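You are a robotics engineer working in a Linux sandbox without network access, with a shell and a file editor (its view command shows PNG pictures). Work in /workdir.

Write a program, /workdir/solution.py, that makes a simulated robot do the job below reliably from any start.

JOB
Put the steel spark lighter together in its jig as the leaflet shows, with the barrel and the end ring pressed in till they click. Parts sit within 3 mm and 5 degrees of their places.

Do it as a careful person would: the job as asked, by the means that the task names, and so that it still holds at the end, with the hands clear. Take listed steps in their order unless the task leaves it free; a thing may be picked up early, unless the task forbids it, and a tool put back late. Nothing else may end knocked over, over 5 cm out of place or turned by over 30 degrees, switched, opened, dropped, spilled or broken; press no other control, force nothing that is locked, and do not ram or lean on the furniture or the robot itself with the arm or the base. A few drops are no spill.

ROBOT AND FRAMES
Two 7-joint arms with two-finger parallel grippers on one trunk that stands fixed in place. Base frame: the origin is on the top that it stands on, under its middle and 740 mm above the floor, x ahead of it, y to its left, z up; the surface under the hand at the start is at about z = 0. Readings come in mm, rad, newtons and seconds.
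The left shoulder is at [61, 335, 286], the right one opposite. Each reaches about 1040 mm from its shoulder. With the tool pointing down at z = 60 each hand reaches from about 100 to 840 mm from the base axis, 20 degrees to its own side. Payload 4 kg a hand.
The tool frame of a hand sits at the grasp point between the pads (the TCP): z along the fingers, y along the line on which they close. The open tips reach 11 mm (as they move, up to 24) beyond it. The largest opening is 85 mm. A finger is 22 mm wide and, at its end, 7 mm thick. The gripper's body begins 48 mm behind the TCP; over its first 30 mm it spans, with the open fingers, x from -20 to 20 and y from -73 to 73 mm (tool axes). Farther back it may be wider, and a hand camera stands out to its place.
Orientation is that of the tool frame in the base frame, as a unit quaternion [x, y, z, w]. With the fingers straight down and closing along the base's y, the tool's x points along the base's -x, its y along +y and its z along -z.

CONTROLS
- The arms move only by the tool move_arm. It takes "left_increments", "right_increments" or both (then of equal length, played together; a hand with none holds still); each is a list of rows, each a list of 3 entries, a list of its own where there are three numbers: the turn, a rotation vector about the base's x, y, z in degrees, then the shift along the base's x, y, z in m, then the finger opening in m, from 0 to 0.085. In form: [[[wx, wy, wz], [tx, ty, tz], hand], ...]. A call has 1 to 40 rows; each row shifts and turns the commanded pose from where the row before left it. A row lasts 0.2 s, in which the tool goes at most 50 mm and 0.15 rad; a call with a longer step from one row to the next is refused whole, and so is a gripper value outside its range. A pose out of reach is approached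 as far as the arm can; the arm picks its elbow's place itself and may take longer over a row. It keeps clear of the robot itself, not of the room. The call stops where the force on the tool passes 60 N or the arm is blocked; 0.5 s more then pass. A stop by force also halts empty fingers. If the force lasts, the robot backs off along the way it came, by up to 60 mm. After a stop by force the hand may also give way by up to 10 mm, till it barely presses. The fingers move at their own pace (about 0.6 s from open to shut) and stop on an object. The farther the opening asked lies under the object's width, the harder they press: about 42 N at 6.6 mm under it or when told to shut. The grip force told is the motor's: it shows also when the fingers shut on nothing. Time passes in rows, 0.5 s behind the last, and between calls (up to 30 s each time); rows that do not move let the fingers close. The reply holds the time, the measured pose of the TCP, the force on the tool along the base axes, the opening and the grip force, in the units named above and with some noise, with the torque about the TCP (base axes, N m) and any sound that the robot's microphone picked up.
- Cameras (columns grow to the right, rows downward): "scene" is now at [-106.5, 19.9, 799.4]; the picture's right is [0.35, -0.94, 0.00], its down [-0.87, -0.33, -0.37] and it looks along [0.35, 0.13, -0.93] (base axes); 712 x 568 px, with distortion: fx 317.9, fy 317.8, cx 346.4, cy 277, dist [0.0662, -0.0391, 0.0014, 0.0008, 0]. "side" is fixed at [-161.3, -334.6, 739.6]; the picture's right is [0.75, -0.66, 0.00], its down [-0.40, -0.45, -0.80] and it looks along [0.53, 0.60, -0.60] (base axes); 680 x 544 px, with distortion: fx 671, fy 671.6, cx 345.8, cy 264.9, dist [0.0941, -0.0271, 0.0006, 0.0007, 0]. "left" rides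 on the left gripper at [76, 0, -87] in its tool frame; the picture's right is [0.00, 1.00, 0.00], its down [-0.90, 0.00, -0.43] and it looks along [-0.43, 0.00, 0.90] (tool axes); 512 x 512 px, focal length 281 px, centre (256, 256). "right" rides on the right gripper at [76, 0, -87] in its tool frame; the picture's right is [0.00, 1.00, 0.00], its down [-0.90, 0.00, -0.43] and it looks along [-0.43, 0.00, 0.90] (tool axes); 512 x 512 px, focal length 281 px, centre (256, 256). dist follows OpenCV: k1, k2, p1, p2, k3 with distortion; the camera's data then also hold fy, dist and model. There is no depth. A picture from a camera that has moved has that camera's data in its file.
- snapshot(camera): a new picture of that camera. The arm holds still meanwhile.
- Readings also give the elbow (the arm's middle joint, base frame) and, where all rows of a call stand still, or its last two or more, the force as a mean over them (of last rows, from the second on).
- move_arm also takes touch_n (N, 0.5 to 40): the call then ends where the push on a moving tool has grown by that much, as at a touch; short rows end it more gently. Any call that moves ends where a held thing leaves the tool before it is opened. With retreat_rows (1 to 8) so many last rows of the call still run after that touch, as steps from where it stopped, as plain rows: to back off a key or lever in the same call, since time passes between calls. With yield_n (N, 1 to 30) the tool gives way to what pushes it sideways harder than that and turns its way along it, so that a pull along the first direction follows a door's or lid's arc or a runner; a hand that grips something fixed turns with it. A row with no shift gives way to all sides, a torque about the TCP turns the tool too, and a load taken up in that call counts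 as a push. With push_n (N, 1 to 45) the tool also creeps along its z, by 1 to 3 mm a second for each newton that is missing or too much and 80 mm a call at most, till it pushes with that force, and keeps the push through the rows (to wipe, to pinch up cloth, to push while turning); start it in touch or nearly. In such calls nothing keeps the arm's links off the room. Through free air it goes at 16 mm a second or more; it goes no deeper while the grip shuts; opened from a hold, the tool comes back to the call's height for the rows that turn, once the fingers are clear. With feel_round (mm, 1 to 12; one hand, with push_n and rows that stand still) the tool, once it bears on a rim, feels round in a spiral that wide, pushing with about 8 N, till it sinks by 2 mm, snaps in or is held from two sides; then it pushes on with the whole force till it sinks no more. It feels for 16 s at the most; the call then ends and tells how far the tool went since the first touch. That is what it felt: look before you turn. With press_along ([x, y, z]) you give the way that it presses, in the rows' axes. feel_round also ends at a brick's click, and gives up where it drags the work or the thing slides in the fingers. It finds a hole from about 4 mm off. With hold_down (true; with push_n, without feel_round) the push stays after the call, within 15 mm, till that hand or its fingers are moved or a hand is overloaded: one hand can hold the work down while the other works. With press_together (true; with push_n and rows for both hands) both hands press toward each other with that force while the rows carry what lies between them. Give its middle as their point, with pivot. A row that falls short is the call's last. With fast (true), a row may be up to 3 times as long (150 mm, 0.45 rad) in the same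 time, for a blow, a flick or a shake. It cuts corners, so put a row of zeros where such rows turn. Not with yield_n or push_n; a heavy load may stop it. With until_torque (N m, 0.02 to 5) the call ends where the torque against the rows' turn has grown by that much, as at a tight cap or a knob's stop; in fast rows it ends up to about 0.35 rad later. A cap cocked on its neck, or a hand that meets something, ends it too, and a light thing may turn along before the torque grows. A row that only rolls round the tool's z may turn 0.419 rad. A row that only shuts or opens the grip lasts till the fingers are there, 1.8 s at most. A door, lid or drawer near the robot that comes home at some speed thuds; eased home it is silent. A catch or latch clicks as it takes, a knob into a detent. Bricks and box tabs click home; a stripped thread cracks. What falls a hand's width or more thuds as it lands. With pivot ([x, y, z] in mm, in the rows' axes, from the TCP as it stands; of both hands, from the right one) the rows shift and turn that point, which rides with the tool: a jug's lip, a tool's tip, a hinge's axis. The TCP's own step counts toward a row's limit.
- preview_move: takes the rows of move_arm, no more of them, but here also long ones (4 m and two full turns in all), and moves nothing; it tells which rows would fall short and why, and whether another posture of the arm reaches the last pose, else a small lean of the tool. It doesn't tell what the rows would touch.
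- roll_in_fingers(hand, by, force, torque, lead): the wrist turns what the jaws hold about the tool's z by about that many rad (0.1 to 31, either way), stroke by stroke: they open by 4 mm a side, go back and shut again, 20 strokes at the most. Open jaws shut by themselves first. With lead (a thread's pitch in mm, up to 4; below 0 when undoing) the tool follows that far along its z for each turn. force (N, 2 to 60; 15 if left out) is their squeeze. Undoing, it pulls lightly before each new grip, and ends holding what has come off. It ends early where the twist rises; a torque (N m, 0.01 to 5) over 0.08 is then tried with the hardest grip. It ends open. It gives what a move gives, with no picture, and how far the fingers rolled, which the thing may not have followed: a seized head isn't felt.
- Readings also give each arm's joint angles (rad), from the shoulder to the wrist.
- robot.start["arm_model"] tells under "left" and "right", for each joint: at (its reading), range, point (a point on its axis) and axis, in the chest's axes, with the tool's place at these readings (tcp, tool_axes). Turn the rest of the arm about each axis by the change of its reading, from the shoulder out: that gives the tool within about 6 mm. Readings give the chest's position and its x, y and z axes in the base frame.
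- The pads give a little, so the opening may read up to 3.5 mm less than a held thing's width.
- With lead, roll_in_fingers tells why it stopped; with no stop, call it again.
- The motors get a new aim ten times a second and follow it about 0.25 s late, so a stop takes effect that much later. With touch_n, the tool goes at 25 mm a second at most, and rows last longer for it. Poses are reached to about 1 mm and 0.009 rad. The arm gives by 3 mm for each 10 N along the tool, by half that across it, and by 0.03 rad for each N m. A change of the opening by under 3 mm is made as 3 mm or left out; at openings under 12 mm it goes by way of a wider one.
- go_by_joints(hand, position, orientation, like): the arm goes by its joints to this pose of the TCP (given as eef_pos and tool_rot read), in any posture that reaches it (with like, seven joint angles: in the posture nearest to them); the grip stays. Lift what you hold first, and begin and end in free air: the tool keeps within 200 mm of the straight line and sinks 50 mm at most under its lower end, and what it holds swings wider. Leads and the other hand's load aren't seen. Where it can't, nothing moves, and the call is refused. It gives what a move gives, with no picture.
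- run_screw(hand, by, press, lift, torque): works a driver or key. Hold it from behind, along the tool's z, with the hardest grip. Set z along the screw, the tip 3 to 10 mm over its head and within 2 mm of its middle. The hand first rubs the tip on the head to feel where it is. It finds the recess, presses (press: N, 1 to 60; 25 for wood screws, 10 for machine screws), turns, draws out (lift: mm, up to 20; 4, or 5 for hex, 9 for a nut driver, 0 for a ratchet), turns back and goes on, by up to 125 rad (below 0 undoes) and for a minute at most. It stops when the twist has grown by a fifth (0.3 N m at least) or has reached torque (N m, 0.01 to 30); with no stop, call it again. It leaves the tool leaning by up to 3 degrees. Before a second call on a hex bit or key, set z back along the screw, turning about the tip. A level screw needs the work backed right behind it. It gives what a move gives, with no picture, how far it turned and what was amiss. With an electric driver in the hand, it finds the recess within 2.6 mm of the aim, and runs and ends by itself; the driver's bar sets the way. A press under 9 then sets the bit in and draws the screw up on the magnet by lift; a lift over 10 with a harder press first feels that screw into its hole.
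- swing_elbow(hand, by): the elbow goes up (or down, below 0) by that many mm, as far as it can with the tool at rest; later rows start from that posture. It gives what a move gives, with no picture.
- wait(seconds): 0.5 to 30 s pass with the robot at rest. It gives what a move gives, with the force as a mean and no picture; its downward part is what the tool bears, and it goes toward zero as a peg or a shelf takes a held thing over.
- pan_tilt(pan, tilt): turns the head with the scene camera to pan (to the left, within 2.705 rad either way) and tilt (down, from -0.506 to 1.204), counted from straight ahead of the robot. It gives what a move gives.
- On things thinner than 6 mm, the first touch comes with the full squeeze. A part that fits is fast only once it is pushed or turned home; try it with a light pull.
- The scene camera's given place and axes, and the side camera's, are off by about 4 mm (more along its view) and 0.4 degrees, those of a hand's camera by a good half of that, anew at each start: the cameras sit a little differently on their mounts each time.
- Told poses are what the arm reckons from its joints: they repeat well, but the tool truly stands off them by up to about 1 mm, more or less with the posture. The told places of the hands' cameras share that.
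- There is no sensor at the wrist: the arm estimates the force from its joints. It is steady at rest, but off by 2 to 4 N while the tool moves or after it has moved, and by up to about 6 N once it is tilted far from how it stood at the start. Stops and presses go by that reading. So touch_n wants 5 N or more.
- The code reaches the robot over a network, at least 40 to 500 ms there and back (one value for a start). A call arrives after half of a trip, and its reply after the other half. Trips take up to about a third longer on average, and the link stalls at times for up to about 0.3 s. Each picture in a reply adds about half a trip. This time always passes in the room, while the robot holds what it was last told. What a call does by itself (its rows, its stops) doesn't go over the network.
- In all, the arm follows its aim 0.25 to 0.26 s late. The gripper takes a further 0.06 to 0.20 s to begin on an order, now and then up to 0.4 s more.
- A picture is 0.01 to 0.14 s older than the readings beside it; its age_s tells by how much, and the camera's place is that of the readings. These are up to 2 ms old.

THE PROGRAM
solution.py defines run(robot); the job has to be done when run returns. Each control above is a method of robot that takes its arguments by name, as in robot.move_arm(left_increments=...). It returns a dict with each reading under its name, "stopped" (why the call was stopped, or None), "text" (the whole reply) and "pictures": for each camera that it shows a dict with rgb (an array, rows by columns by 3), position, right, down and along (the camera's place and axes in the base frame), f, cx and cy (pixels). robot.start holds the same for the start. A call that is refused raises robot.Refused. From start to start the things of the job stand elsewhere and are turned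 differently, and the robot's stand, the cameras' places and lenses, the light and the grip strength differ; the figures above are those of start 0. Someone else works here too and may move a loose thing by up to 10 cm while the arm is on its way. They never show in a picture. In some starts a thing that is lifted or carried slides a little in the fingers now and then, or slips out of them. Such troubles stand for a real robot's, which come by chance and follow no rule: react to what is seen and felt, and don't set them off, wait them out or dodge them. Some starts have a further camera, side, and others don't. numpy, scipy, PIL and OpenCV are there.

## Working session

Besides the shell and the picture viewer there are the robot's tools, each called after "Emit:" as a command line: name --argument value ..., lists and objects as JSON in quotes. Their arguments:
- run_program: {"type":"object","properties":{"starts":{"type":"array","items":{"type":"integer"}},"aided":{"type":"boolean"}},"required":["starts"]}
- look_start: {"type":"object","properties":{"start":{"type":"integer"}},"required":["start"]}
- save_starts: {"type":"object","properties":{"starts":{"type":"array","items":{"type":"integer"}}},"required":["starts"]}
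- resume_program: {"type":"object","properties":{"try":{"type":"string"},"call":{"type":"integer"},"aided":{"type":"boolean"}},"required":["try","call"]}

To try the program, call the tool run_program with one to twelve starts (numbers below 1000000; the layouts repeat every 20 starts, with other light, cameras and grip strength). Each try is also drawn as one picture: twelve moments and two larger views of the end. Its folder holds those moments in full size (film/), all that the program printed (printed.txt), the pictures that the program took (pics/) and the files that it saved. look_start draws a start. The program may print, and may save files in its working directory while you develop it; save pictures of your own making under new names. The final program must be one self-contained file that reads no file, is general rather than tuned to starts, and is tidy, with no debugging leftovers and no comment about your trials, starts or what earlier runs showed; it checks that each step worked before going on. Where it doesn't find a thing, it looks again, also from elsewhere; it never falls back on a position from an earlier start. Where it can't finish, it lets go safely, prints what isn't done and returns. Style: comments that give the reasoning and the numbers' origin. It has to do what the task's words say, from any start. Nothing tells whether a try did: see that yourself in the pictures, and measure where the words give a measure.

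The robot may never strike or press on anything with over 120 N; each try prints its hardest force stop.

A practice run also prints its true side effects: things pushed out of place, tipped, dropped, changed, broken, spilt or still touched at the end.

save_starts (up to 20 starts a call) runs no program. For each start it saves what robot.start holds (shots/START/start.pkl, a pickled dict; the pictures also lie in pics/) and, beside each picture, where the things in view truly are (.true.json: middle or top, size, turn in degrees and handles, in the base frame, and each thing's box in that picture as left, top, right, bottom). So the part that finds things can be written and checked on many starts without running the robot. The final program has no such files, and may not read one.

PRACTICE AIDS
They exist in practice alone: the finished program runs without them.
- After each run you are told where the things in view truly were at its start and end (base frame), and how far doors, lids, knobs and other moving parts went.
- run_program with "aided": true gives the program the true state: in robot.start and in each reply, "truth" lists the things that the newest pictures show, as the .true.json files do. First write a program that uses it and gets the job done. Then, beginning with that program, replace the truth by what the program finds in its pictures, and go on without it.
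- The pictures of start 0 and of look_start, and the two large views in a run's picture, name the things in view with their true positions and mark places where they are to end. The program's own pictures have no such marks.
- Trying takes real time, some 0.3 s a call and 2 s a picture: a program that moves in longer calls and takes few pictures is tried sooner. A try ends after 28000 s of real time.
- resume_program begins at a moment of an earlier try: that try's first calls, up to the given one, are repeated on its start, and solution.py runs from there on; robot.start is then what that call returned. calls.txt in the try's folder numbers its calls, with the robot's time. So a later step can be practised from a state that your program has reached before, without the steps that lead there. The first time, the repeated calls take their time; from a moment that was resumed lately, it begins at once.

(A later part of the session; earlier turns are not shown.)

```bash
cd /workdir; cat src/30_fit.py
```

```text
# --------------------------------------------------------------------------
# Pictures, and fitting bodies to their edges
# --------------------------------------------------------------------------

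def ramp(values, zero, one):
    return np.clip((values - zero) / (one - zero), 0, 1)


def colour_classes(rgb, tint):
    """How blue, red, yellow, grey and black each pixel is, from 0 to 1, and the board's tint.

    Ratios of the channels don't change in shade. With the board's blue set to a
    warmth of -0.48, wood reads +0.5 and steel, black and white about 0; red has
    a greenness under -0.2, yellow over 0.12, and all else about 0. `tint` is the
    board's warmth and greenness in an earlier picture of this camera. Without
    it, the board has to show: it is then known as the coldest thing in sight.
    """
    r, g, b = np.moveaxis(np.log(cv2.GaussianBlur(rgb, (0, 0), 0.8) + 6), 2, 0)
    warmth, green, lit = r - b, g - (r + b) / 2, g > min(np.log(60), np.median(g) - 0.2)
    board = lit & (warmth < 0.2 + (tint[0] if tint else np.percentile(warmth[lit], 1)))
    if board.sum() > 1000 or not tint:
        tint = np.median(warmth[board]), np.median(green[board])
    warmth, green = warmth - tint[0] - 0.48, green - tint[1] + 0.02
    red, yellow = ramp(green, -0.12, -0.24), ramp(green, 0.08, 0.16)
    plain = 1 - np.maximum(red, yellow)
    grey = ramp(np.abs(warmth + 0.02), 0.33, 0.23) * plain
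    # Black takes on the tint of what lies round it, but has under half its
    # brightness; where it shines it is grey.
    brightness = cv2.GaussianBlur(rgb.max(2), (0, 0), 0.8)
    relative = brightness / (cv2.medianBlur(np.uint8(brightness), 71) + 1.0)
    return {"blue": ramp(warmth, -0.28, -0.38) * plain, "red": red, "yellow": yellow, "grey": grey,
            "black": np.maximum(ramp(relative, 0.58, 0.45) * plain, grey)}, tint


class View:
    """A picture with its camera's pose. `screens` are the bodies that may hide things."""

    def __init__(self, picture, mount=None, screens=(), tint=None):
        self.f, self.centre = picture["f"], np.array([picture["cx"], picture["cy"]]) - 0.5
        self.rgb = picture["rgb"].astype(np.float32)
        if "dist" in picture:
            lens = np.array([[self.f, 0, self.centre[0]], [0, self.f, self.centre[1]], [0, 0, 1]])
            self.rgb = cv2.undistort(self.rgb, lens, np.array(picture["dist"], float))
        axes = np.column_stack([picture[k] for k in ("right", "down", "along")])
        self.told = frame(Rotation.from_matrix(axes).as_matrix(), picture["position"])
        self.T = self.told if mount is None else self.told @ mount
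        self.screens = list(screens)
        self.colours, self.tint = colour_classes(self.rgb, tint)
        # Light smoothing takes out the grain; slopes are taken relative to the
        # brightness, so that an edge counts alike in light and in shade.
        smooth = cv2.GaussianBlur(self.rgb, (0, 0), 0.6)
        self.slopes = [cv2.Scharr(smooth, -1, dx, 1 - dx) / 32 for dx in (1, 0)]
        self.level = cv2.GaussianBlur(self.rgb.mean(2), (0, 0), 2.5) + 25

    @property
    def eye(self):
        return self.T[:3, 3]

    def project(self, points):
        local = apply(inv(self.T), points)
        return self.centre + self.f * local[..., :2] / np.maximum(local[..., 2:], 1)

    def ray(self, pixels):
        flat = (np.asarray(pixels, float) - self.centre) / self.f
        return unit(np.concatenate([flat, np.ones_like(flat[..., :1])], -1) @ self.T[:3, :3].T)

    def miss(self, pixel, point):
        """By how much the pixel's ray misses the point."""
        return np.linalg.norm(np.cross(point - self.eye, self.ray(pixel)))

    def on_level(self, pixels, z):
        """Where the pixels' rays meet the height z."""
        ray = self.ray(pixels)
        return self.eye + ray * (z - self.eye[2]) / np.minimum(ray[..., 2:], -0.05)

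    def scale(self, point):
        """Pixels to a millimetre at that point."""
        return self.f / max(apply(inv(self.T), point)[2], 1)

    def cover(self, bodies):
        """A mask of the pixels that the bodies cover, each solid taken as convex."""
        mask = np.zeros(self.rgb.shape[:2], np.uint8)
        for body in bodies:
            for solid in body.solids:
                points = apply(body.T, solid.corners)
                points = points[(points - self.eye) @ self.T[:3, 2] > 20]
                if len(points) > 2:
                    cv2.fillConvexPoly(mask, cv2.convexHull(np.int32(self.project(points) * 8)), 1, shift=3)
        return mask

    def sees(self, points, bodies):
        """Which points lie in the picture with none of the bodies in front of them."""
        pixels = self.project(points)
        seen = np.all((pixels > 4) & (pixels < np.array(self.rgb.shape[1::-1]) - 5), 1)
        # Steps of 1 mm near the point catch the thinnest wall, the barrel's 1.5 mm.
        steps = np.r_[0.7:30:1.0, 30:170:2.5, 170:np.linalg.norm(self.eye - points.mean(0)) - 60:4]
        towards = unit(self.eye - points)
        for body in bodies:
            size = np.linalg.norm(body.high - body.low) / 2
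            live = seen & (np.linalg.norm(np.cross(body.middle - points, towards), axis=1) < size)
            if live.any():
                away = np.linalg.norm(body.middle - points[live], axis=1)
                near = steps[(steps > away.min() - size) & (steps < away.max() + size)]
                trail = points[live, None] + near[:, None] * towards[live, None]
                blocked = body.distance(trail.reshape(-1, 3), 0) < -0.12
                seen[live] = ~blocked.reshape(live.sum(), len(near)).any(1)
        return seen


def sample(image, pixels):
    pixels = pixels.astype(np.float32)
    return cv2.remap(image, pixels[..., 0], pixels[..., 1], cv2.INTER_CUBIC, borderMode=cv2.BORDER_REPLICATE)


class Trace:
    """A body's visible edge points in one view, with the picture's edges across each of them."""

    def __init__(self, view, body, others, width):
        self.view, self.body = view, body
        # A point every 2 pixels or so; big bodies get a few hundred in all.
        step = max(2 / view.scale(body.middle), np.linalg.norm(body.high - body.low) / 120)
        eye = apply(inv(body.T), view.eye)
        curves = [c for s in body.solids for c in s.edges(eye, step)]
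        points = apply(body.T, np.vstack([c[0] for c in curves]))
        tangents = np.vstack([c[1] for c in curves]) @ body.T[:3, :3].T
        seen = view.sees(points, [body] + others + view.screens)
        self.points, tangents = points[seen], tangents[seen]
        self.count = len(self.points)
        if not self.count:
            return
        self.pixels = view.project(self.points)
        along = unit(view.project(self.points + 0.1 * tangents) - self.pixels)
        self.normals = np.c_[-along[:, 1], along[:, 0]]
        # How far each pixel moves across its edge for a millimetre along x, y, z.
        self.gain = np.stack([((view.project(self.points + 0.1 * e) - self.pixels) * self.normals).sum(1) * 10
                              for e in np.eye(3)], 1)
        offsets = np.arange(-width - 1, width + 1.1, 0.5)
        grid = self.pixels[:, None] + offsets[:, None] * self.normals[:, None]
        gx, gy = (sample(g, grid) for g in view.slopes)
        across = ((gx * self.normals[:, :1, None] + gy * self.normals[:, 1:, None]) ** 2).sum(2)
        height = np.sqrt(across)
        a, b, c = height[:, :-2], height[:, 1:-1], height[:, 2:]
        self.offsets = offsets[1:-1] + 0.25 * (a - c) / np.minimum(a - 2 * b + c, -1e-6)
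        # Grain gives a relative slope of about 0.02 a pixel; 0.07 counts as half an edge.
        # An edge that runs across the model's counts for nothing.
        relative = b / sample(view.level, grid[:, 1:-1])
        aligned = (across / ((gx ** 2 + gy ** 2).sum(2) + 1e-6))[:, 1:-1]
        self.strength = ((b > a) & (b >= c)) * relative ** 2 / (relative ** 2 + 0.07 ** 2) * aligned ** 3
        best = np.argsort(-self.strength, 1)[:, :int(3 + width / 2)]
        self.strength = np.take_along_axis(self.strength, best, 1)
        self.offsets = np.take_along_axis(self.offsets, best, 1).clip(-99, 99)

    def match(self, moved, sigma):
        """Weights of the picture's edges, for points that have moved by `moved` pixels."""
        return self.strength * np.exp(-0.5 * ((self.offsets - moved[..., None]) / sigma) ** 2)

    def support(self, sigma=0.8):
        """The share of the points that lie on an edge of the picture."""
        return float(self.match(np.zeros(self.count), sigma).max(1).mean()) if self.count else 0.0

    def rows(self, pivot):
        """Pixel motion for a shift (mm) and a turn (rad) about the pivot."""
        return np.c_[self.gain, np.cross(self.points - pivot, self.gain)]


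def looseness(mm, degrees, axes=None):
    """The weight matrix of a prior, from its spreads along and about three axes."""
    weights = np.diag(1 / np.r_[np.broadcast_to(mm, 3), np.radians(np.broadcast_to(degrees, 3))] ** 2)
    both = np.kron(np.eye(2), np.eye(3) if axes is None else axes[:3, :3])
    return both @ weights @ both.T


def nudge(step, pivot):
    return shift(step[:3]) @ about(pivot, frame(Rotation.from_rotvec(step[3:]).as_matrix()))


def fit(views, free, cameras=(), fixed=(), width=5):
    """Move bodies, and cameras, till the bodies' edges lie on those of the pictures.

    free:    (body, prior) pairs; the prior ties the body to the pose it came with.
    cameras: (views, prior) pairs; the views share one error of the camera's
             mount, and the prior is in the camera's axes.
    Edges are sought within `width` pixels. Returns each free body's support.
    """
    bodies = [body for body, _ in free]
    priors = [prior for _, prior in list(free) + list(cameras)]
    prior = np.zeros((6 * len(priors),) * 2)
    for i, block in enumerate(priors):
        prior[6 * i:6 * i + 6, 6 * i:6 * i + 6] = block
    total = np.zeros(len(prior))
    for reach in (width, max(width / 2, 2.5), 2, None):
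        traces = [Trace(v, b, [o for o in bodies + list(fixed) if o is not b], reach or 2)
                  for v in views for b in bodies]
        traces = [t for t in traces if t.count]
        if reach is None or not traces:
            break
        jacobians = []
        for t in traces:
            J = np.zeros((t.count, len(total)))
            i = bodies.index(t.body)
            J[:, 6 * i:6 * i + 6] = t.rows(t.body.middle)
            for i, (group, _) in enumerate(cameras, len(bodies)):
                if t.view in group:
                    J[:, 6 * i:6 * i + 6] = -t.rows(t.view.eye) @ np.kron(np.eye(2), t.view.T[:3, :3])
            jacobians.append(J)
        step = np.zeros(len(total))
        # Edges are matched softly, first from afar and then ever more closely.
        for sigma in np.geomspace(reach / 2, max(reach / 6, 0.5), 10):
            lhs, rhs = prior.copy(), -prior @ total
            for t, J in zip(traces, jacobians):
                weights = t.match(J @ step, sigma)
                mass = weights.sum(1) + 1e-9
                # Neighbouring points err alike, so each counts for a third.
                trust = mass / (mass + 0.25) / (3 * sigma ** 2)
                lhs += J.T @ (J * trust[:, None])
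                rhs += J.T @ (trust * (weights * t.offsets).sum(1) / mass)
            step = np.linalg.solve(lhs, rhs)
        total += step
        for i, body in enumerate(bodies):
            body.T = nudge(step[6 * i:6 * i + 6], body.middle) @ body.T
        for i, (group, _) in enumerate(cameras, len(bodies)):
            for view in group:
                view.T = view.T @ nudge(step[6 * i:6 * i + 6], np.zeros(3))
    return [sum(t.support() * t.count for t in traces if t.body is b)
            / max(sum(t.count for t in traces if t.body is b), 1) for b in bodies]
```

```bash
cd /workdir; cat src/35_find.py src/40_arms.py
```

```text
# --------------------------------------------------------------------------
# Finding things in pictures
# --------------------------------------------------------------------------

# Both ends of these look and fit alike.
REVERSIBLE = ("crystal", "slug")
# These stand in the rack, at these places on the board.
RACKED = {"barrel": (62.5, 98, 11), "electrode": (62.5, 158, 11)}
# Edge support plus colour fill: the right thing scores from 0.75 (in glare) to 1.7,
# but up to 1.35 even in a wrong attitude.
FOUND, LIKELY, SURE = 0.7, 1.1, 1.4


def square(size):
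    return np.ones((size, size), np.uint8)


def spread(view, mask, z):
    """The mask's biggest patch, laid on the height z."""
    contours = cv2.findContours(mask, cv2.RETR_EXTERNAL, cv2.CHAIN_APPROX_SIMPLE)[0]
    if not contours:
        return np.zeros((0, 2), np.float32)
    return view.on_level(max(contours, key=cv2.contourArea)[:, 0], z)[:, :2].astype(np.float32)


def find_board(views):
    """The board, from the outline of its blue top; None if too little of it shows."""
    masks = [cv2.morphologyEx(np.uint8(v.colours["blue"] > 0.5), cv2.MORPH_OPEN, square(3)) for v in views]
    points = np.vstack([spread(v, cv2.morphologyEx(m, cv2.MORPH_CLOSE, square(9)), 11) for v, m in zip(views, masks)])
    if len(points) < 4:
        return None
    (x, y), (a, b), degrees = cv2.minAreaRect(points)
    if abs(min(a, b) - 240) > 40 or abs(max(a, b) - 560) > 100:
        return None
    return SHAPES["board"].at(shift(x, y, 0) @ turn(Z, wrap(degrees + 90 * (a > b), 180)))


def find_leaflet(views, board):
    """The leaflet, from the long edge on which its pale sheet stands behind the board."""
    points = []
    for view in views:
        pixels = np.stack(np.meshgrid(*map(np.arange, view.rgb.shape[1::-1])), -1)
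        x, y, _ = np.moveaxis(apply(inv(board.T), view.on_level(pixels, 0)), 2, 0)
        mask = np.uint8((view.colours["grey"] > 0.5) & (x > 115) & (np.abs(y) < 500))
        # Opening by 15 pixels (25 mm) takes off any part that leans on the sheet.
        points.append(spread(view, cv2.morphologyEx(mask, cv2.MORPH_OPEN, square(15)), 0))
    points = np.vstack(points)
    if len(points) < 4:
        return None
    hull = cv2.approxPolyDP(cv2.convexHull(points), 9, True)[:, 0]
    edges = [(a, b) for a, b in zip(hull, np.roll(hull, -1, 0)) if abs(np.linalg.norm(b - a) - 420) < 40]
    if not edges:
        return None
    a, b = min(edges, key=lambda e: (e[0] + e[1]) @ board.T[:2, 0])
    return SHAPES["leaflet"].at(shift(*(a + b) / 2, 0) @ turn(Z, wrap(heading(b - a) + 90, 180)))


def ground(world, point, without=None):
    """The height of what a part at that place would rest on."""
    tops = [0.0]
    for body in (world[name] for name in ("board", "jig") if name in world and name != without):
        x, y, _ = apply(inv(body.T), point)
        tops += [body.foot[2] + s.high[2] for s in body.solids if s.distance(np.array([[x, y, s.high[2] - 0.1]]), 1) < 0]
    return max(tops)


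def painted(body):
    """The coloured solids of a body, as a body."""
    return Body(body.name, [s for s in body.solids if s.colour], body.T)


def attitudes(name, upright):
    """The ways in which the part may stand, or else lie or lean, so close that its ends move by 8 mm."""
    shape = SHAPES[name]
    step = min(30, np.degrees(8 / np.linalg.norm(shape.corners - painted(shape).middle, axis=1).max()))
    spins = np.arange(0, 180, step) if name == "grip" else [0]
    if upright:
        return [turn(Z, s) for s in spins]
    # Besides lying flat, parts lean on the board's edge or the leaflet by about 35 or 70 degrees.
    tilts = {"grip": (90,), "jig": (), "barrel": (90,), "electrode": (90,)}.get(name, (35, 70, 90, 110, 145))
    result = [turn(Z, h) @ turn(X, t) for t in tilts if t <= 90 or name not in REVERSIBLE for h in np.arange(0, 360, step)]
    if name == "grip":
        result += [turn(Z, h) @ turn(X, 30) @ turn(Z, s) for h in range(0, 360, 45) for s in range(0, 180, 20)]
    if name in ("grip", "ring"):
        result += [turn(Z, s) @ turn(X, 180) for s in spins]
    return result


def colour_map(view, name, others):
    """Where the picture has the part's colour, leaving out what the other things explain."""
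    colour = painted(SHAPES[name]).solids[0].colour
    known = [b for b in others + view.screens if b.name not in ("table", "board", "wall")]
    if colour == "red":
        known = [b for b in known if b.name in ("grip", "plunger")]
    else:
        # The rack and the holder have dark holes, and look yellow in strong light.
        known += [Body("board", b.solids[1:], b.T) for b in others if b.name == "board" and name not in RACKED]
    return view.colours[colour] * (1 - cv2.dilate(view.cover(known), square(3)))


def likeness(views, maps, body, others, sigma=0.8):
    """Edge support, plus how well the colour fills the body's outline and stops there."""
    scores, weights = [0], [1e-9]
    for view, colours in zip(views, maps):
        trace = Trace(view, body, others, max(2, 2 * sigma))
        inside = view.cover([painted(body)])
        if trace.count < 12 or not inside.any():
            continue
        around = cv2.dilate(inside, square(9)) - cv2.dilate(inside, square(3))
        fill = cv2.mean(colours, inside)[0] - cv2.mean(colours, around)[0]
        scores.append(trace.support(sigma) + fill)
        weights.append(trace.count)
    return float(np.average(scores, weights=weights))


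def resting(body):
    """The prior of a part at rest: standing, it can only shift and spin."""
    if min(body.tilt, 180 - body.tilt) < 4:
        return looseness((4, 4, 0.7), (1, 1, 15) if body.name in RACKED else (0.3, 0.3, 15))
    return looseness((4, 4, 2), 12)


def track(views, body, world, prior=None):
    """The body fitted afresh from where it was, with its score."""
    body, others = body.at(body.T), [b for b in world.values() if b.name != body.name]
    fit(views, [(body, resting(body) if prior is None else prior)], fixed=others)
    if prior is None and 4 < body.tilt < 176:
        # Depth is what the pictures tell least well, but the part has to rest on something.
        gap = min(b.distance(body.corners, 5).min() for b in others if b.name in ("table", "board", "jig"))
        body.T = shift(0, 0, -gap) @ body.T
        fit(views, [(body, looseness((2, 2, 0.3), 2))], fixed=others, width=3)
    return likeness(views, [colour_map(v, body.name, others) for v in views], body, others), body


def rehold(views, held, T, others, prior):
    """The part in the hand at T, fitted from the likeliest ways in which it may have slid or swung between the pads."""
    def rough(body):
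        return sum(Trace(view, body, others, 4).support(2) for view in views)

    def fitted(body):
        return fit(views, [(body, prior)], fixed=others, width=6)[0]

    # The pads bear about 15 mm beyond the TCP.
    moves = [shift(x, 0, z) @ about(15 * Z, turn(Y, degrees))
             for x, z, degrees in itertools.product((-5, 0, 5), (-10, -5, 0, 5), range(-16, 17, 4))]
    bodies = [held.at(held.T)] + sorted((held.at(T @ move @ inv(T) @ held.T) for move in moves), key=rough)[-3:]
    # A part that has moved has to show clearly better than one that hasn't.
    return bodies[np.argmax([fitted(body) - 0.05 * bool(i) for i, body in enumerate(bodies)])]


def patches(view, colours, shape, world):
    """The middle pixels of the colour's patches that lie on the table and could be the shape."""
    size = np.prod(np.sort(shape.high - shape.low)[1:])
    # Opening takes off the grey line, up to 4 pixels wide, where blue and wood meet.
    width = 5 if shape.solids[0].colour in ("grey", "black") else 3
    mask = cv2.morphologyEx(np.uint8(colours > 0.5), cv2.MORPH_CLOSE, square(width))
    _, _, stats, centres = cv2.connectedComponentsWithStats(cv2.morphologyEx(mask, cv2.MORPH_OPEN, square(width)))
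    for area, pixel in zip(stats[1:, cv2.CC_STAT_AREA], centres[1:]):
        place = view.on_level(pixel, 20)
        on_table = place[0] > 60 and abs(place[1] - world["board"].foot[1]) < 520
        if on_table and 0.1 < area / view.scale(place) ** 2 / size < 3:
            yield pixel


def laid(shape, T, view, pixel, world):
    """The shape in that attitude on the pixel's line of sight, as far along it as the ground allows."""
    anchor, corners = painted(shape.at(T)).middle, shape.at(T).corners
    lowest = corners[corners[:, 2] < corners[:, 2].min() + 0.3].mean(0)
    for level in {ground(world, view.on_level(pixel, z + anchor[2] - lowest[2]) + lowest - anchor, shape.name) for z in (0, 11)}:
        body = shape.at(shift(view.on_level(pixel, level + anchor[2] - lowest[2]) - anchor) @ T)
        if world["leaflet"].distance(body.corners, 0).min() > -6:
            yield body


def search(views, name, world, near=None, avoid=()):
    """The best (score, body) for the part, on any patch of its colour that is by `near` and not by the points `avoid`."""
    shape, others = SHAPES[name], [b for b in world.values() if b.name != name]
    maps = [colour_map(v, name, others) for v in views]
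    spots = [(v, pixel) for v, colours in zip(views, maps) for pixel in patches(v, colours, painted(shape), world)
             if (near is None or v.miss(pixel, near) < 45) and all(v.miss(pixel, point) > 25 for point in avoid)]
    best = (0, None)
    for upright in (True, False):
        guesses = [(likeness(views, maps, body, others, 2), i, body) for i, spot in enumerate(spots)
                   for T in attitudes(name, upright) for body in laid(shape, T, *spot, world)]
        guesses.sort(key=lambda g: -g[0])
        for _, _, body in guesses[:3 if upright else 6]:
            score, body = track(views, body, world)
            # A leaning pose has more freedom to fit, so it has to be clearly better.
            if score > best[0] + (0.1 if best[1] and not upright and best[1].tilt < 4 else 0):
                best = (score, body)
        if best[0] > (LIKELY if near is None else SURE):
            break
        spots = [spots[i] for i in list(dict.fromkeys(g[1] for g in guesses))[:3]]
    return best


# --------------------------------------------------------------------------
# Arms: reach, routes and moves
# --------------------------------------------------------------------------

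class Setback(Exception):
    """A step didn't work out; the message says what was seen or felt."""


class NoWay(Setback):
    """No free route was found, so nothing has moved."""


class Slip(Setback):
    """The held part has left the fingers."""


# Link lengths from the robot's arm model; a link is at most 50 mm in radius.
UPPER_ARM, FOREARM, WRIST, LINK_RADIUS = 421, 314, 309.5, 50
# The least gap (mm) kept from each thing: about twice the error of its place.
MARGINS = {"table": 1, "board": 1, "leaflet": 2.5, "wall": 5, "robot": 15, "hand": 15, "link": 15}
PART_MARGIN = 1.2
# Routes keep this much more, and stay above the tallest loose part (the plunger
# on the board, 64 mm), in case someone has put it elsewhere.
ROUTE_ROOM, ROUTE_FLOOR = 12, 75
# A shelf hangs over the table, with brackets down to 710 mm. With the TCP under this
# height the wrist stays below them; the elbow can't reach that high so far ahead.
CEILING = 350
# A route's ends are lifted, or an empty hand is drawn back along its fingers: (up, back).
# Its middle may bow out: upward, away from the robot or toward it.
ENDS = [(up, 0) for up in (0, 20, 45, 75, 110, 150, 200, 260)] + [(0, 80), (0, 150), (60, 150)]
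BOWS = ((0, 0, 0), (0, 0, 70), (90, 0, 0), (-70, 0, 0), (90, 0, 70))
# The joint angles at home with the elbow upright; the two arms count them mirrored.
HOME_JOINTS = np.radians([4, 5, 45, 97, -4, 79, 41]).tolist()


def cheapest(options):
    """The options whose first entry, their cost, is finite, in order."""
    return sorted((o for o in options if o[0] < np.inf), key=lambda o: o[0])


def eased(A, B, spin, mm, bow=(0, 0, 0), stretch=(0, 1)):
    """Poses from A to B that start and end slowly, with steps of at most mm and 8 degrees.

    The tool's axis swings the short way while the tool spins about it by `spin`.
    The way's middle lies off the straight line by `bow`; `stretch` picks a part of the way.
    """
    tilt = Rotation.from_matrix(swing(A[:3, 2], B[:3, 2])[:3, :3]).as_rotvec()
    line, arch = (B - A)[:3, 3], 4 * np.array(bow)
    length = max(np.linalg.norm(line + arch), np.linalg.norm(line - arch))
    rows = max(length / mm, np.hypot(np.degrees(np.linalg.norm(tilt)), spin) / 8) * (stretch[1] - stretch[0])
    n = int(np.ceil(rows)) + 2
    speeds = np.r_[0.35, 0.7, np.ones(max(n - 3, 0)), 0.7, 0.35] if rows > 1 else np.ones(1)
    return [frame(Rotation.from_rotvec(s * tilt).as_matrix() @ A[:3, :3], A[:3, 3] + s * line + s * (1 - s) * arch)
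            @ turn(Z, s * spin) for s in np.interp(np.cumsum(speeds), (0, speeds.sum()), stretch)]


def clearances(poses, points, obstacles, reach):
    """For each pose, what the points have left over the obstacles' margins, `reach` at the most."""
    points = np.vstack([apply(T, points) for T in poses])
    least = np.full(len(points), float(reach))
    for body in obstacles:
        margin = MARGINS.get(body.name, PART_MARGIN)
        least = np.minimum(least, body.distance(points, reach + margin) - margin)
    return least.reshape(len(poses), -1).min(1)


class Arm:
    """One arm. `readings` and `world` (bodies by name) are shared with the other one."""

    def __init__(self, robot, side, readings, world):
        self.robot, self.side, self.readings, self.world = robot, side, readings, world
        self.sign = 1 if side == "left" else -1
        self.shoulder = np.array([60.0, 330 * self.sign, 286])
        # Out to the side, where the hand is clear of the board and of the other arm's work.
        self.home = shift(340, 530 * self.sign, 310) @ turn(Z, 180) @ DOWN
        self.other = None
        self.opening = 85          # the opening last asked for
        self.load = None           # the held part, in the tool frame
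        self.width = 0             # its width between the pads
        self.mount = np.eye(4)     # from the camera's told pose to its true one
        self.tint = None           # the board's colour in its first picture
        self.aim = self.T          # the pose last asked for

    def read(self, what):
        return np.array(self.readings[f"{self.side}_{what}"], float)

    @property
    def T(self):
        return frame(Rotation.from_quat(self.read("tool_rot")).as_matrix(), self.read("eef_pos"))

    @property
    def gap(self):
        return int(np.clip(np.round(self.read("finger_gap")), 0, 85))

    @property
    def held(self):
        """The held part in the base frame."""
        return self.load.at(self.T @ self.load.T)

    def holds(self):
        """Whether the gap is the part's width; the pads may give by 3.5 mm."""
        return -3.5 < self.read("finger_gap") - self.width < 2.5

    def check_hold(self):
        if self.load and not self.holds():
            raise Slip(f"the {self.load.name} slipped out of the fingers")

    def posture(self, T):
        """Elbow, wrist and the last joint's roll (degrees) with the elbow held high."""
        wrist = apply(T, (0, 0, -WRIST))
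        span, line = np.linalg.norm(wrist - self.shoulder), unit(wrist - self.shoulder)
        along = np.clip((span ** 2 + UPPER_ARM ** 2 - FOREARM ** 2) / (2 * span), -UPPER_ARM, UPPER_ARM)
        elbow = self.shoulder + along * line + np.sqrt(UPPER_ARM ** 2 - along ** 2) * unit(Z - line[2] * line)
        hinge = np.cross(wrist - elbow, T[:3, 2]) @ T[:3, :3]
        return elbow, wrist, float(np.degrees(np.arctan2(-hinge[0], -hinge[1])))

    def strain(self, T):
        """0 in an easy posture, rising to 1 a little short of the joints' ends."""
        elbow, wrist, roll = self.posture(T)
        span, bend = np.linalg.norm(wrist - self.shoulder), angle(wrist - elbow, T[:3, 2])
        twist = angle(np.cross(elbow - self.shoulder, wrist - elbow), np.cross(wrist - elbow, T[:3, 2]))
        # The joints allow spans of 262 to 722 mm, a bend of 117 and a roll of 175
        # degrees; with the wrist nearly straight, its joints would whip round.
        # The roll bars no route, since a route's spin always leads away from its ends.
        return max(0, (span - 640) / 65, (330 - span) / 50, (bend - 98) / 12, (45 - bend) / 20,
                   (twist - 70) / 40, min((abs(roll) - 125) / 38, 1.05))

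    def effort(self, *poses):
        """The cost of working at these poses; infinite if one of them is out of reach."""
        strain = max(self.strain(T) for T in poses)
        _, wrist, roll = self.posture(poses[0])
        # With the wrist near the shoulder, or beside the mast, a small move swings the elbow far round.
        cramped = max(0, 420 - np.linalg.norm(wrist - self.shoulder)) / 50 + max(0, 180 - wrist[0]) / 60
        return np.inf if strain > 1 else 2 * strain ** 2 + abs(roll) / 300 + cramped

    def bodies(self, T=None):
        """The arm as an obstacle for the other one: as it stands, or at the pose T."""
        elbow, T, gap = (self.read("elbow"), self.T, self.gap) if T is None else (self.posture(T)[0], T, 85)
        joints = [self.shoulder, elbow, apply(T, (0, 0, -WRIST))]
        links = [Body("link", [rod(LINK_RADIUS, (-30, np.linalg.norm(b - a) + 30))], shift(a) @ swing(Z, b - a))
                 for a, b in zip(joints, joints[1:])]
        return links + [hand_shape(gap).at(T)]

    def obstacles(self, without=None, other_at=None):
        return [b for b in self.world.values() if b.name != without] + self.other.bodies(other_at)

    def points(self, gap, load=None):
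        return hand_points(gap) if load is None else np.vstack([hand_points(gap), load.skin(6)])

    def room(self, poses, gap, obstacles, load=None):
        """What the arm has left over the margins at the tightest of the poses."""
        joints = [self.posture(T)[:2] for T in poses]
        bones = np.vstack([np.vstack([np.linspace(self.shoulder, e, 9)[4:], np.linspace(e, w, 9)]) for e, w in joints])
        tall = [b for b in obstacles if b.name in MARGINS]
        least = clearances([np.eye(4)], bones, tall, LINK_RADIUS + ROUTE_ROOM)[0] - LINK_RADIUS
        return least if least < 0 else min(least, clearances(poses, self.points(gap, load), obstacles, ROUTE_ROOM).min())

    def note(self, reply):
        """Take in a reply. False if its call ended early."""
        self.readings.update(reply)
        self.readings["sounds"] += [line for line in reply["text"].splitlines() if line.startswith("heard")]
        return not reply["stopped"] and "out of reach" not in reply["text"]

    def play(self, poses, rest=0, **options):
        """Run the poses as rows. False if the call ended early."""
        poses = [self.aim] + list(poses)
        poses += poses[-1:] * rest
        rows = [[np.degrees(turn_vector(A, B)).tolist(), ((B - A)[:3, 3] / 1000).tolist(), self.opening / 1000]
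                for A, B in zip(poses, poses[1:])]
        whole = all(self.note(self.robot.move_arm(**{self.side + "_increments": rows[i:i + 40]}, **options))
                    for i in range(0, len(rows), 40))
        # Friction makes the tool hunt round its aim by about 0.4 mm and 0.2 degrees.
        # That is averaged out; a bigger miss means that the robot has changed the aim.
        miss = np.r_[(self.T - poses[-1])[:3, 3], turn_vector(poses[-1], self.T)]
        hunting = np.repeat([np.linalg.norm(miss[:3]) < 1.6, np.linalg.norm(miss[3:]) < 0.015], 3)
        self.aim = nudge(miss * np.where(hunting, 0.25, 1), poses[-1][:3, 3]) @ poses[-1]
        self.check_hold()
        return whole

    def slide(self, goal, mm=15, **options):
        """Go straight to a pose nearby, in rows of that length."""
        left = inv(swing(self.aim[:3, 2], goal[:3, 2]) @ self.aim) @ goal
        return self.play(eased(self.aim, goal, heading(left[:3, 0]), mm), **options)

    def rise(self, height, mm=15):
        return self.slide(shift(0, 0, height) @ self.aim, mm)

    def set_fingers(self, opening):
        self.opening = opening
        self.play([], rest=3)

    def settle(self, goal, point, within):
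        """Come down the last 2 mm anew, a few times at most, till `point` (tool frame) is that near sideways."""
        for _ in range(3):
            if np.linalg.norm((apply(goal, point) - apply(self.T, point))[:2]) < within:
                break
            self.play([shift(0, 0, z) @ goal for z in (2, 2, 1.3, 0.6, 0)], touch_n=6)

    def spin_to(self, goal):
        """The spin about the tool's axis that leads to the goal and keeps the last joint between its ends."""
        roll, joint = self.posture(self.aim)[2], self.sign * np.degrees(self.read("joint angles")[6])
        swung = frame((swing(self.aim[:3, 2], goal[:3, 2]) @ self.aim)[:3, :3], goal[:3, 3])
        return self.posture(goal)[2] - (joint + wrap(roll - joint) + wrap(self.posture(swung)[2] - roll))

    def route(self, goal):
        """The stages of the shortest free way: straight out, across (bowed if need be) and straight in."""
        spin, obstacles = self.spin_to(goal), self.obstacles()
        # Empty fingers change their gap on the way.
        gaps = {self.gap} if self.load else {self.gap, self.opening}
        local, mm = self.points(min(gaps), self.load), 25 if self.load else 45

        def spare(poses):
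            if any(T[2, 3] > CEILING or apply(T, local)[:, 2].min() < ROUTE_FLOOR or self.strain(T) > 1.3 for T in poses):
                return -np.inf
            return min(self.room(poses, gap, obstacles, self.load) for gap in gaps)

        def ends(end, gap, least):
            for up, back in ENDS:
                T = shift(0, 0, up) @ end @ shift(0, 0, -back)
                if not (back and self.load) and (room := spare([T])) >= 0:
                    if self.room(eased(T, end, 0, 12), gap, obstacles, self.load) >= least:
                        yield up + 2 * back, T, room

        # A hand that starts within a margin may leave it, but mustn't go deeper.
        starts = ends(self.aim, self.gap, min(0, self.room([self.aim], self.gap, obstacles, self.load) - 1))
        goals = ends(goal, self.gap if self.load else self.opening, 0)
        ways = [(a + b + 4 * np.linalg.norm(bow), min(room_a, room_b), A, B, bow)
                for (a, A, room_a), (b, B, room_b), bow in itertools.product(starts, goals, BOWS)]
        best, way = -1, None
        for _, most, A, B, bow in cheapest(ways):
            # A longer way has to gain a millimetre.
            if most >= best + 1 and (room := spare(eased(A, B, spin, 15, bow))) >= best + 1:
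                best, way = min(room, most), (A, B, bow)
        if not way:
            raise NoWay(f"the {self.side} hand has no free way")
        A, B, bow = way
        # The elbow sinks sideways by about half the tool's turn, so a stage turns by 60 degrees at the most.
        cuts = np.linspace(0, 1, 2 + int(np.hypot(spin, angle(A[:3, 2], B[:3, 2])) / 60))
        stages = [eased(A, B, spin, mm, bow, stretch) for stretch in zip(cuts, cuts[1:])]
        stages[0] = eased(self.aim, A, 0, mm) + stages[0]
        stages[-1] += eased(B, goal, 0, mm)
        return stages

    def wound(self):
        """Whether the elbow has gone round behind the shoulder. Reaching ahead would then run the first joint into its end."""
        first, second = np.degrees(self.read("joint angles")[:2])
        return second < -5 and abs(first) > 60

    def follow(self, stage):
        """Run a stage of a route, and raise the elbow again. False if the tool fell short."""
        arrived = self.play(stage)
        if self.readings["stopped"]:
            raise Setback(f"on its way the arm was {self.readings['stopped']}")
        sag = self.posture(self.T)[0][2] - self.read("elbow")[2]
        if sag > 15:
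            self.note(self.robot.swing_elbow(hand=self.side, by=float(min(sag, 400))))
        return arrived and np.linalg.norm((self.T - stage[-1])[:3, 3]) < 8

    def travel(self, goal):
        if self.wound() and goal is not self.home:
            self.park()
        if not any(all(map(self.follow, self.route(goal))) for _ in range(2)):
            raise Setback(f"the {self.side} hand fell short of its aim")

    def park(self):
        """Go home, and unwind the shoulder there, in free air. If there is no way, the other arm makes room first."""
        if np.linalg.norm((self.T - self.home)[:3, 3]) > 10:
            try:
                self.travel(self.home)
            except NoWay:
                self.other.travel(self.other.home)
                self.travel(self.home)
        if self.wound():
            self.note(self.robot.go_by_joints(hand=self.side, position=self.home[:3, 3].tolist(), like=HOME_JOINTS,
                                              orientation=Rotation.from_matrix(self.home[:3, :3]).as_quat().tolist()))
            self.aim = self.T

    def look(self):
        self.note(self.robot.snapshot(camera=self.side))
        fingers = Body("hand", hand_shape(self.gap).solids[:9], self.T)
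        view = View(self.readings["pictures"][self.side], self.mount, [fingers] + self.other.bodies(), self.tint)
        self.tint = self.tint or view.tint
        return view


def stance(target, distance, azimuth, elevation, pitch=0, aside=0):
    """The tool pose whose camera sees the target from that way, with the tool pitched toward it."""
    T = turn(Z, azimuth + 180) @ DOWN @ turn(Y, -pitch)
    eye = target + apply(turn(Z, azimuth) @ turn(Y, -elevation), (distance, aside, 0))
    return shift(eye) @ T @ shift(-LENS)
```

```bash
cd /workdir; cat src/50_grasp.py
```

```text
# --------------------------------------------------------------------------
# Choosing viewpoints, grasps and places to put a part
# --------------------------------------------------------------------------

# Where the pads may bear: the ends of the line of contact (across, up), the width
# there, how much of the line they should cover, and the ways in which they may close.
Handle = collections.namedtuple("Handle", "start end width cover spins")
ROUND = range(0, 360, 15)
HANDLES = {
    # The grip is taken by its hub, between the wings, or else by the wing tips.
    "grip": [Handle((0, 23.7), (0, 0), 24, 11.5, (0, 180, 15, 195, -15, 165)), Handle((-5, 15), (5, 15), 64, 8, (90, 270, 80, 100, 260, 280))],
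    "barrel": [Handle((0, 142), (0, 80), 19, 16.5, ROUND)],
    "electrode": [Handle((0, 86), (0, 76), 14, 5.5, ROUND)],
    "crystal": [Handle((0, 18), (0, 0), 14, 8.5, ROUND)],
    "slug": [Handle((0, 14), (0, 0), 14, 6.5, ROUND)],
    "plunger": [Handle((0, 50), (0, 15), 11, 12.5, ROUND)],
    "ring": [Handle((0, 12), (0, 0), 25, 8.5, ROUND)],
}
# The tool's angles to the part's axis that are tried.
PITCHES = [sign * p for p in (10, 20, 35, 45, 55, 65, 80, 90, 100, 110, 135) for sign in (1, -1)] + [0]
# Farther from upright than this, the hand's body comes too near the table; over the jig it may lie level.
MOST_LEAN, LEVEL = 56, 95
# The fingers come down this much wider than the part; the narrower way is for tight spots.
SLACKS = (16, 9)
# A part waits this far above its hole, or the fingertips above a part, while pictures are taken.
HOVER = 20

Grasp = collections.namedtuple("Grasp", "cost arm T load width opening")


def in_sight(eye, point, bodies, spare):
    """Whether the line of sight passes all the bodies with that much to spare."""
    line = spaced(point + unit(eye - point) * 2 * spare, eye, 3)
    return all(b.distance(line, spare).min() >= spare for b in bodies)


def easiest(arm, poses, gap, obstacles):
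    """Of these poses, the free one that takes the least effort and the least turning."""
    for _, T in cheapest((arm.effort(T) + np.linalg.norm(turn_vector(arm.T, T)), T) for T in poses):
        if arm.room([T], gap, obstacles) >= 0:
            return T
    raise Setback(f"the {arm.side} hand can't get over the jig")


def close_views(arms, body):
    """An arm and two poses, 90 mm apart for depth, from which it sees the part from near by."""
    aim = body.middle if body.tilt > 10 else body.top - min(20, body.high[2] / 2) * Z
    options = []
    for arm, azimuth, distance, pitch in itertools.product(arms, range(0, 360, 20), (190, 240, 300), (0, 20, -20)):
        poses = [stance(aim, distance, azimuth, 62 - pitch / 2, pitch, aside) for aside in (-45, 45)]
        options.append((arm.effort(*poses) + distance / 80 + abs(pitch) / 40, arm, poses))
    for _, arm, poses in cheapest(options):
        screens = [b for b in arm.world.values() if b.name not in (body.name, "table", "board")]
        if (all(in_sight(apply(T, LENS), aim, screens, 6) for T in poses)
                and arm.room(poses, 85, arm.obstacles(other_at=arm.other.home)) >= ROUTE_ROOM - 1):
            return arm, poses
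    raise Setback(f"no hand can get a close look at the {body.name}")


def is_long(load):
    return load is not None and load.high[2] > 50


def blindness(load, T, direction):
    """The cost of watching a hand at the pose T from that direction.

    Seen along the line on which the pads close, a finger hides a short part;
    but only from there does it show how a long one has swung between them.
    """
    along = abs(direction @ T[:3, 1])
    return 15 * max(0, 0.8 - along) ** 2 if is_long(load) else along ** 2


def side_views(watcher, aim, worker_poses):
    """Poses, the best first, from which the idle hand sees the other one's work from the side."""
    worker = watcher.other
    hands = [hand_shape(worker.gap).at(T) for T in worker_poses]
    obstacles = watcher.obstacles() + hands
    # A long part is lined up while the hand is still high, at the last of the poses.
    screens = hands[-1:] if is_long(worker.load) else hands
    screens = screens + [b for b in watcher.world.values() if np.linalg.norm((b.middle - aim)[:2]) > 15]
    options = []
    for azimuth, distance, (elevation, pitch) in itertools.product(
            range(0, 360, 15), (210, 250, 290), ((15, 45), (20, 35), (25, 25), (35, 15))):
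        T = stance(aim, distance, azimuth, elevation, pitch)
        blind = blindness(worker.load, worker_poses[0], unit(apply(T, LENS) - aim))
        options.append((watcher.effort(T) + distance / 80 + elevation / 30 + blind, T))
    for _, T in cheapest(options):
        if in_sight(apply(T, LENS), aim, screens, 2) and watcher.room([T], 85, obstacles) >= ROUTE_ROOM - 1:
            yield T


@functools.lru_cache(None)
def placements(handle, pitch):
    """(cost, part's pose in the tool frame) for the ways to lay the handle between the pads."""
    start, end = (np.array([x, 0, z]) for x, z in (handle.start, handle.end))
    tip, result = fingertip(handle.width), []
    for x in np.arange(-15, 16, 3):
        most = 3
        for depth in np.arange(-7.5, 21):
            held = shift(x, 0, tip - depth) @ inv(DOWN @ turn(Y, pitch)) @ shift(-start)
            line = apply(held, spaced(start, end, 0.5))
            # The last few millimetres of a pad, at its end or its sides, hold less and less.
            hold = ramp(tip - line[:, 2], 0, 4) * ramp(np.abs(line[:, 0]), 11, 8.5)
            contact = min(hold.sum() / 2, handle.cover)
            # Going deeper is worth it only while the pads get more of the part.
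            if contact > most + 0.2:
                most = contact
                result.append((3 * (1 - contact / handle.cover) + abs(hold @ line[:, 0] / hold.sum()) / 10, held))
    return cheapest(result)


def free_spots(world, name):
    """The five places on the board that suit best for setting the part down."""
    board, size = world["board"], np.linalg.norm(SHAPES[name].high - SHAPES[name].low) / 2
    spots = apply(board.T, list(itertools.product((-70, -35, 0, 35), range(-200, 201, 50), [11])))
    things = [b for b in world.values() if b.name not in (name, "table", "board")] + [Body("board", board.solids[1:], board.T)]
    room = np.min([b.distance(spots + 5 * Z, size + 45) for b in things], 0)
    # Both arms work at ease round (330, 0).
    order = np.argsort(np.linalg.norm((spots - (330, 0, 0)) * (1, 0.4, 0), axis=1) / 8 - room)
    return [spots[i] for i in order[:5] if room[i] > size + 5]


def ways_to_rest(name):
    """Whether the part is laid down or stood up, the better way first. The long ones would topple."""
    return [True] if name in RACKED else [False, True]


def rests(load, spots, lying):
    """Poses of the held part on those spots: standing, or lying with the pads at its sides."""
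    pads = unit(load.T[1, :3] * (1, 1, 0))
    for spot, tilt, spin in itertools.product(spots, (90, -90) if lying else (0,), range(0, 360, 30)):
        body = load.at(turn(Z, spin) @ turn(pads, tilt))
        yield shift(spot - (*body.middle[:2], body.corners[:, 2].min())) @ body.T


def put_poses(arm, load, seats, lift):
    """(cost, tool pose) for the seats that the arm reaches, also from `lift` mm above, the best first."""
    poses = [seat @ inv(load.T) for seat in seats]
    return cheapest((arm.effort(T, shift(0, 0, lift) @ T) + angle(T[:3, 2], -Z) / 45, T)
                    for T in poses if angle(T[:3, 2], -Z) < (LEVEL if T[2, 3] > 90 else MOST_LEAN))


def free_puts(arm, load, width, seats, lift):
    """Those of them at which the arm is clear of all else; the fingertips' last 5 mm are checked apart."""
    obstacles = arm.obstacles(load.name, arm.other.home)
    for cost, T in put_poses(arm, load, seats, lift):
        if arm.room([shift(0, 0, z) @ T for z in (5, lift)], min(width + SLACKS[0], 85), obstacles) >= 0:
            yield cost, T


def hover_height(body, T, opening):
    """How far above T the fingertips are well over the part."""
    return HOVER + max(0, body.corners[:, 2].max() - apply(T, finger_points(opening))[:, 2].min())


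def choose_grasp(arms, body, handles, seats, lift, tried=()):
    """The cheapest grasp with which an arm can both take the part and put it on one of `seats(load)`.

    The first of the arms is preferred, and so is a grasp unlike those `tried`
    before. None if there is no such grasp.
    """
    poses = [body.T]
    if body.name in REVERSIBLE:
        poses.append(body.T @ about((0, 0, body.high[2] / 2), turn(X, 180)))
    options = []
    for P, handle, pitch in itertools.product(poses, handles, PITCHES):
        # A round part's x is counted from its steepest way up, so that the pads can close level.
        zero = heading(P[2, :3]) if handle.spins is ROUND and body.tilt > 4 else 0
        for spin in handle.spins:
            T = P @ turn(Z, zero + spin) @ inv(placements(handle, pitch)[0][1])
            lean, skew = angle(T[:3, 2], -Z), abs(angle(T[:3, 1], Z) - 90)
            if lean < MOST_LEAN and skew < 22:
                cost = (lean + abs(pitch) + 2 * skew) / 30 + handles.index(handle) + abs(np.sin(np.radians(2 * spin))) * (
                    handle.spins is not ROUND)
                for i, arm in enumerate(arms):
                    repeats = sum(g.arm is arm and np.linalg.norm(turn_vector(g.T, T)) < 0.6 for g in tried)
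                    total = cost + arm.effort(T, shift(0, 0, 40) @ T) + 0.3 * i + 0.4 * repeats
                    options.append((total, arm, P @ turn(Z, zero + spin), handle, pitch))
    best, puts = Grasp(np.inf, *[None] * 5), {}
    for cost, arm, P, handle, pitch in cheapest(options):
        if cost >= best.cost:
            break
        obstacles = arm.obstacles(body.name, arm.other.home)
        spun = inv(P) @ body.T if handle.spins is not ROUND else np.eye(4)
        key = (arm.side, handle, pitch, round(heading(spun[:3, 0])))
        if key not in puts:
            puts[key] = deliverable(arm, body, handle, pitch, spun, seats, lift)
        if not puts[key]:
            continue
        for slack in SLACKS:
            opening = min(handle.width + slack, 85)
            tools = [P @ inv(held) for _, held in puts[key]]
            spare = np.minimum(*(clearances(tools, finger_points(gap), obstacles, 3) for gap in (handle.width, opening)))
            totals = [cost + extra + (3 - s) / 5 + (SLACKS[0] - slack) / 15 if s >= 0 else np.inf
                      for (extra, _), s in zip(puts[key], spare)]
            i = int(np.argmin(totals))
            if totals[i] < best.cost:
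                way = [shift(0, 0, z) @ tools[i] for z in np.linspace(0, hover_height(body, tools[i], opening), 5)]
                if arm.room(way, opening, obstacles + [body]) >= 0:
                    best = Grasp(totals[i], arm, tools[i], body.at(puts[key][i][1] @ spun), handle.width, opening)
    return best if best.arm else None


def deliverable(arm, body, handle, pitch, spun, seats, lift):
    """Those placements, with their cost, that let the arm bring the part to one of the seats."""
    options = placements(handle, pitch)
    load = body.at(options[0][1] @ spun)
    reachable = put_poses(arm, load, seats(load), lift)
    if not reachable:
        return []
    # How near the fingertips come to the seat is the same from all sides.
    seat = reachable[0][1] @ options[0][1]
    near = [b for b in arm.world.values() if b.name in ("table", "board", "jig", *HANDLES) and b.name != body.name
            and (b.name in MARGINS or np.linalg.norm((b.foot - seat[:3, 3])[:2]) < 10)]
    spare = clearances([seat @ inv(held) for _, held in options], finger_points(handle.width), near, 1)
    options = [o for o, s in zip(options, spare) if s >= 0.2]
    if not options:
        return []
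    load = body.at(options[0][1] @ spun)
    for cost, _ in free_puts(arm, load, handle.width, seats(load), lift):
        return [(extra + cost, held) for extra, held in options]
    return []
```

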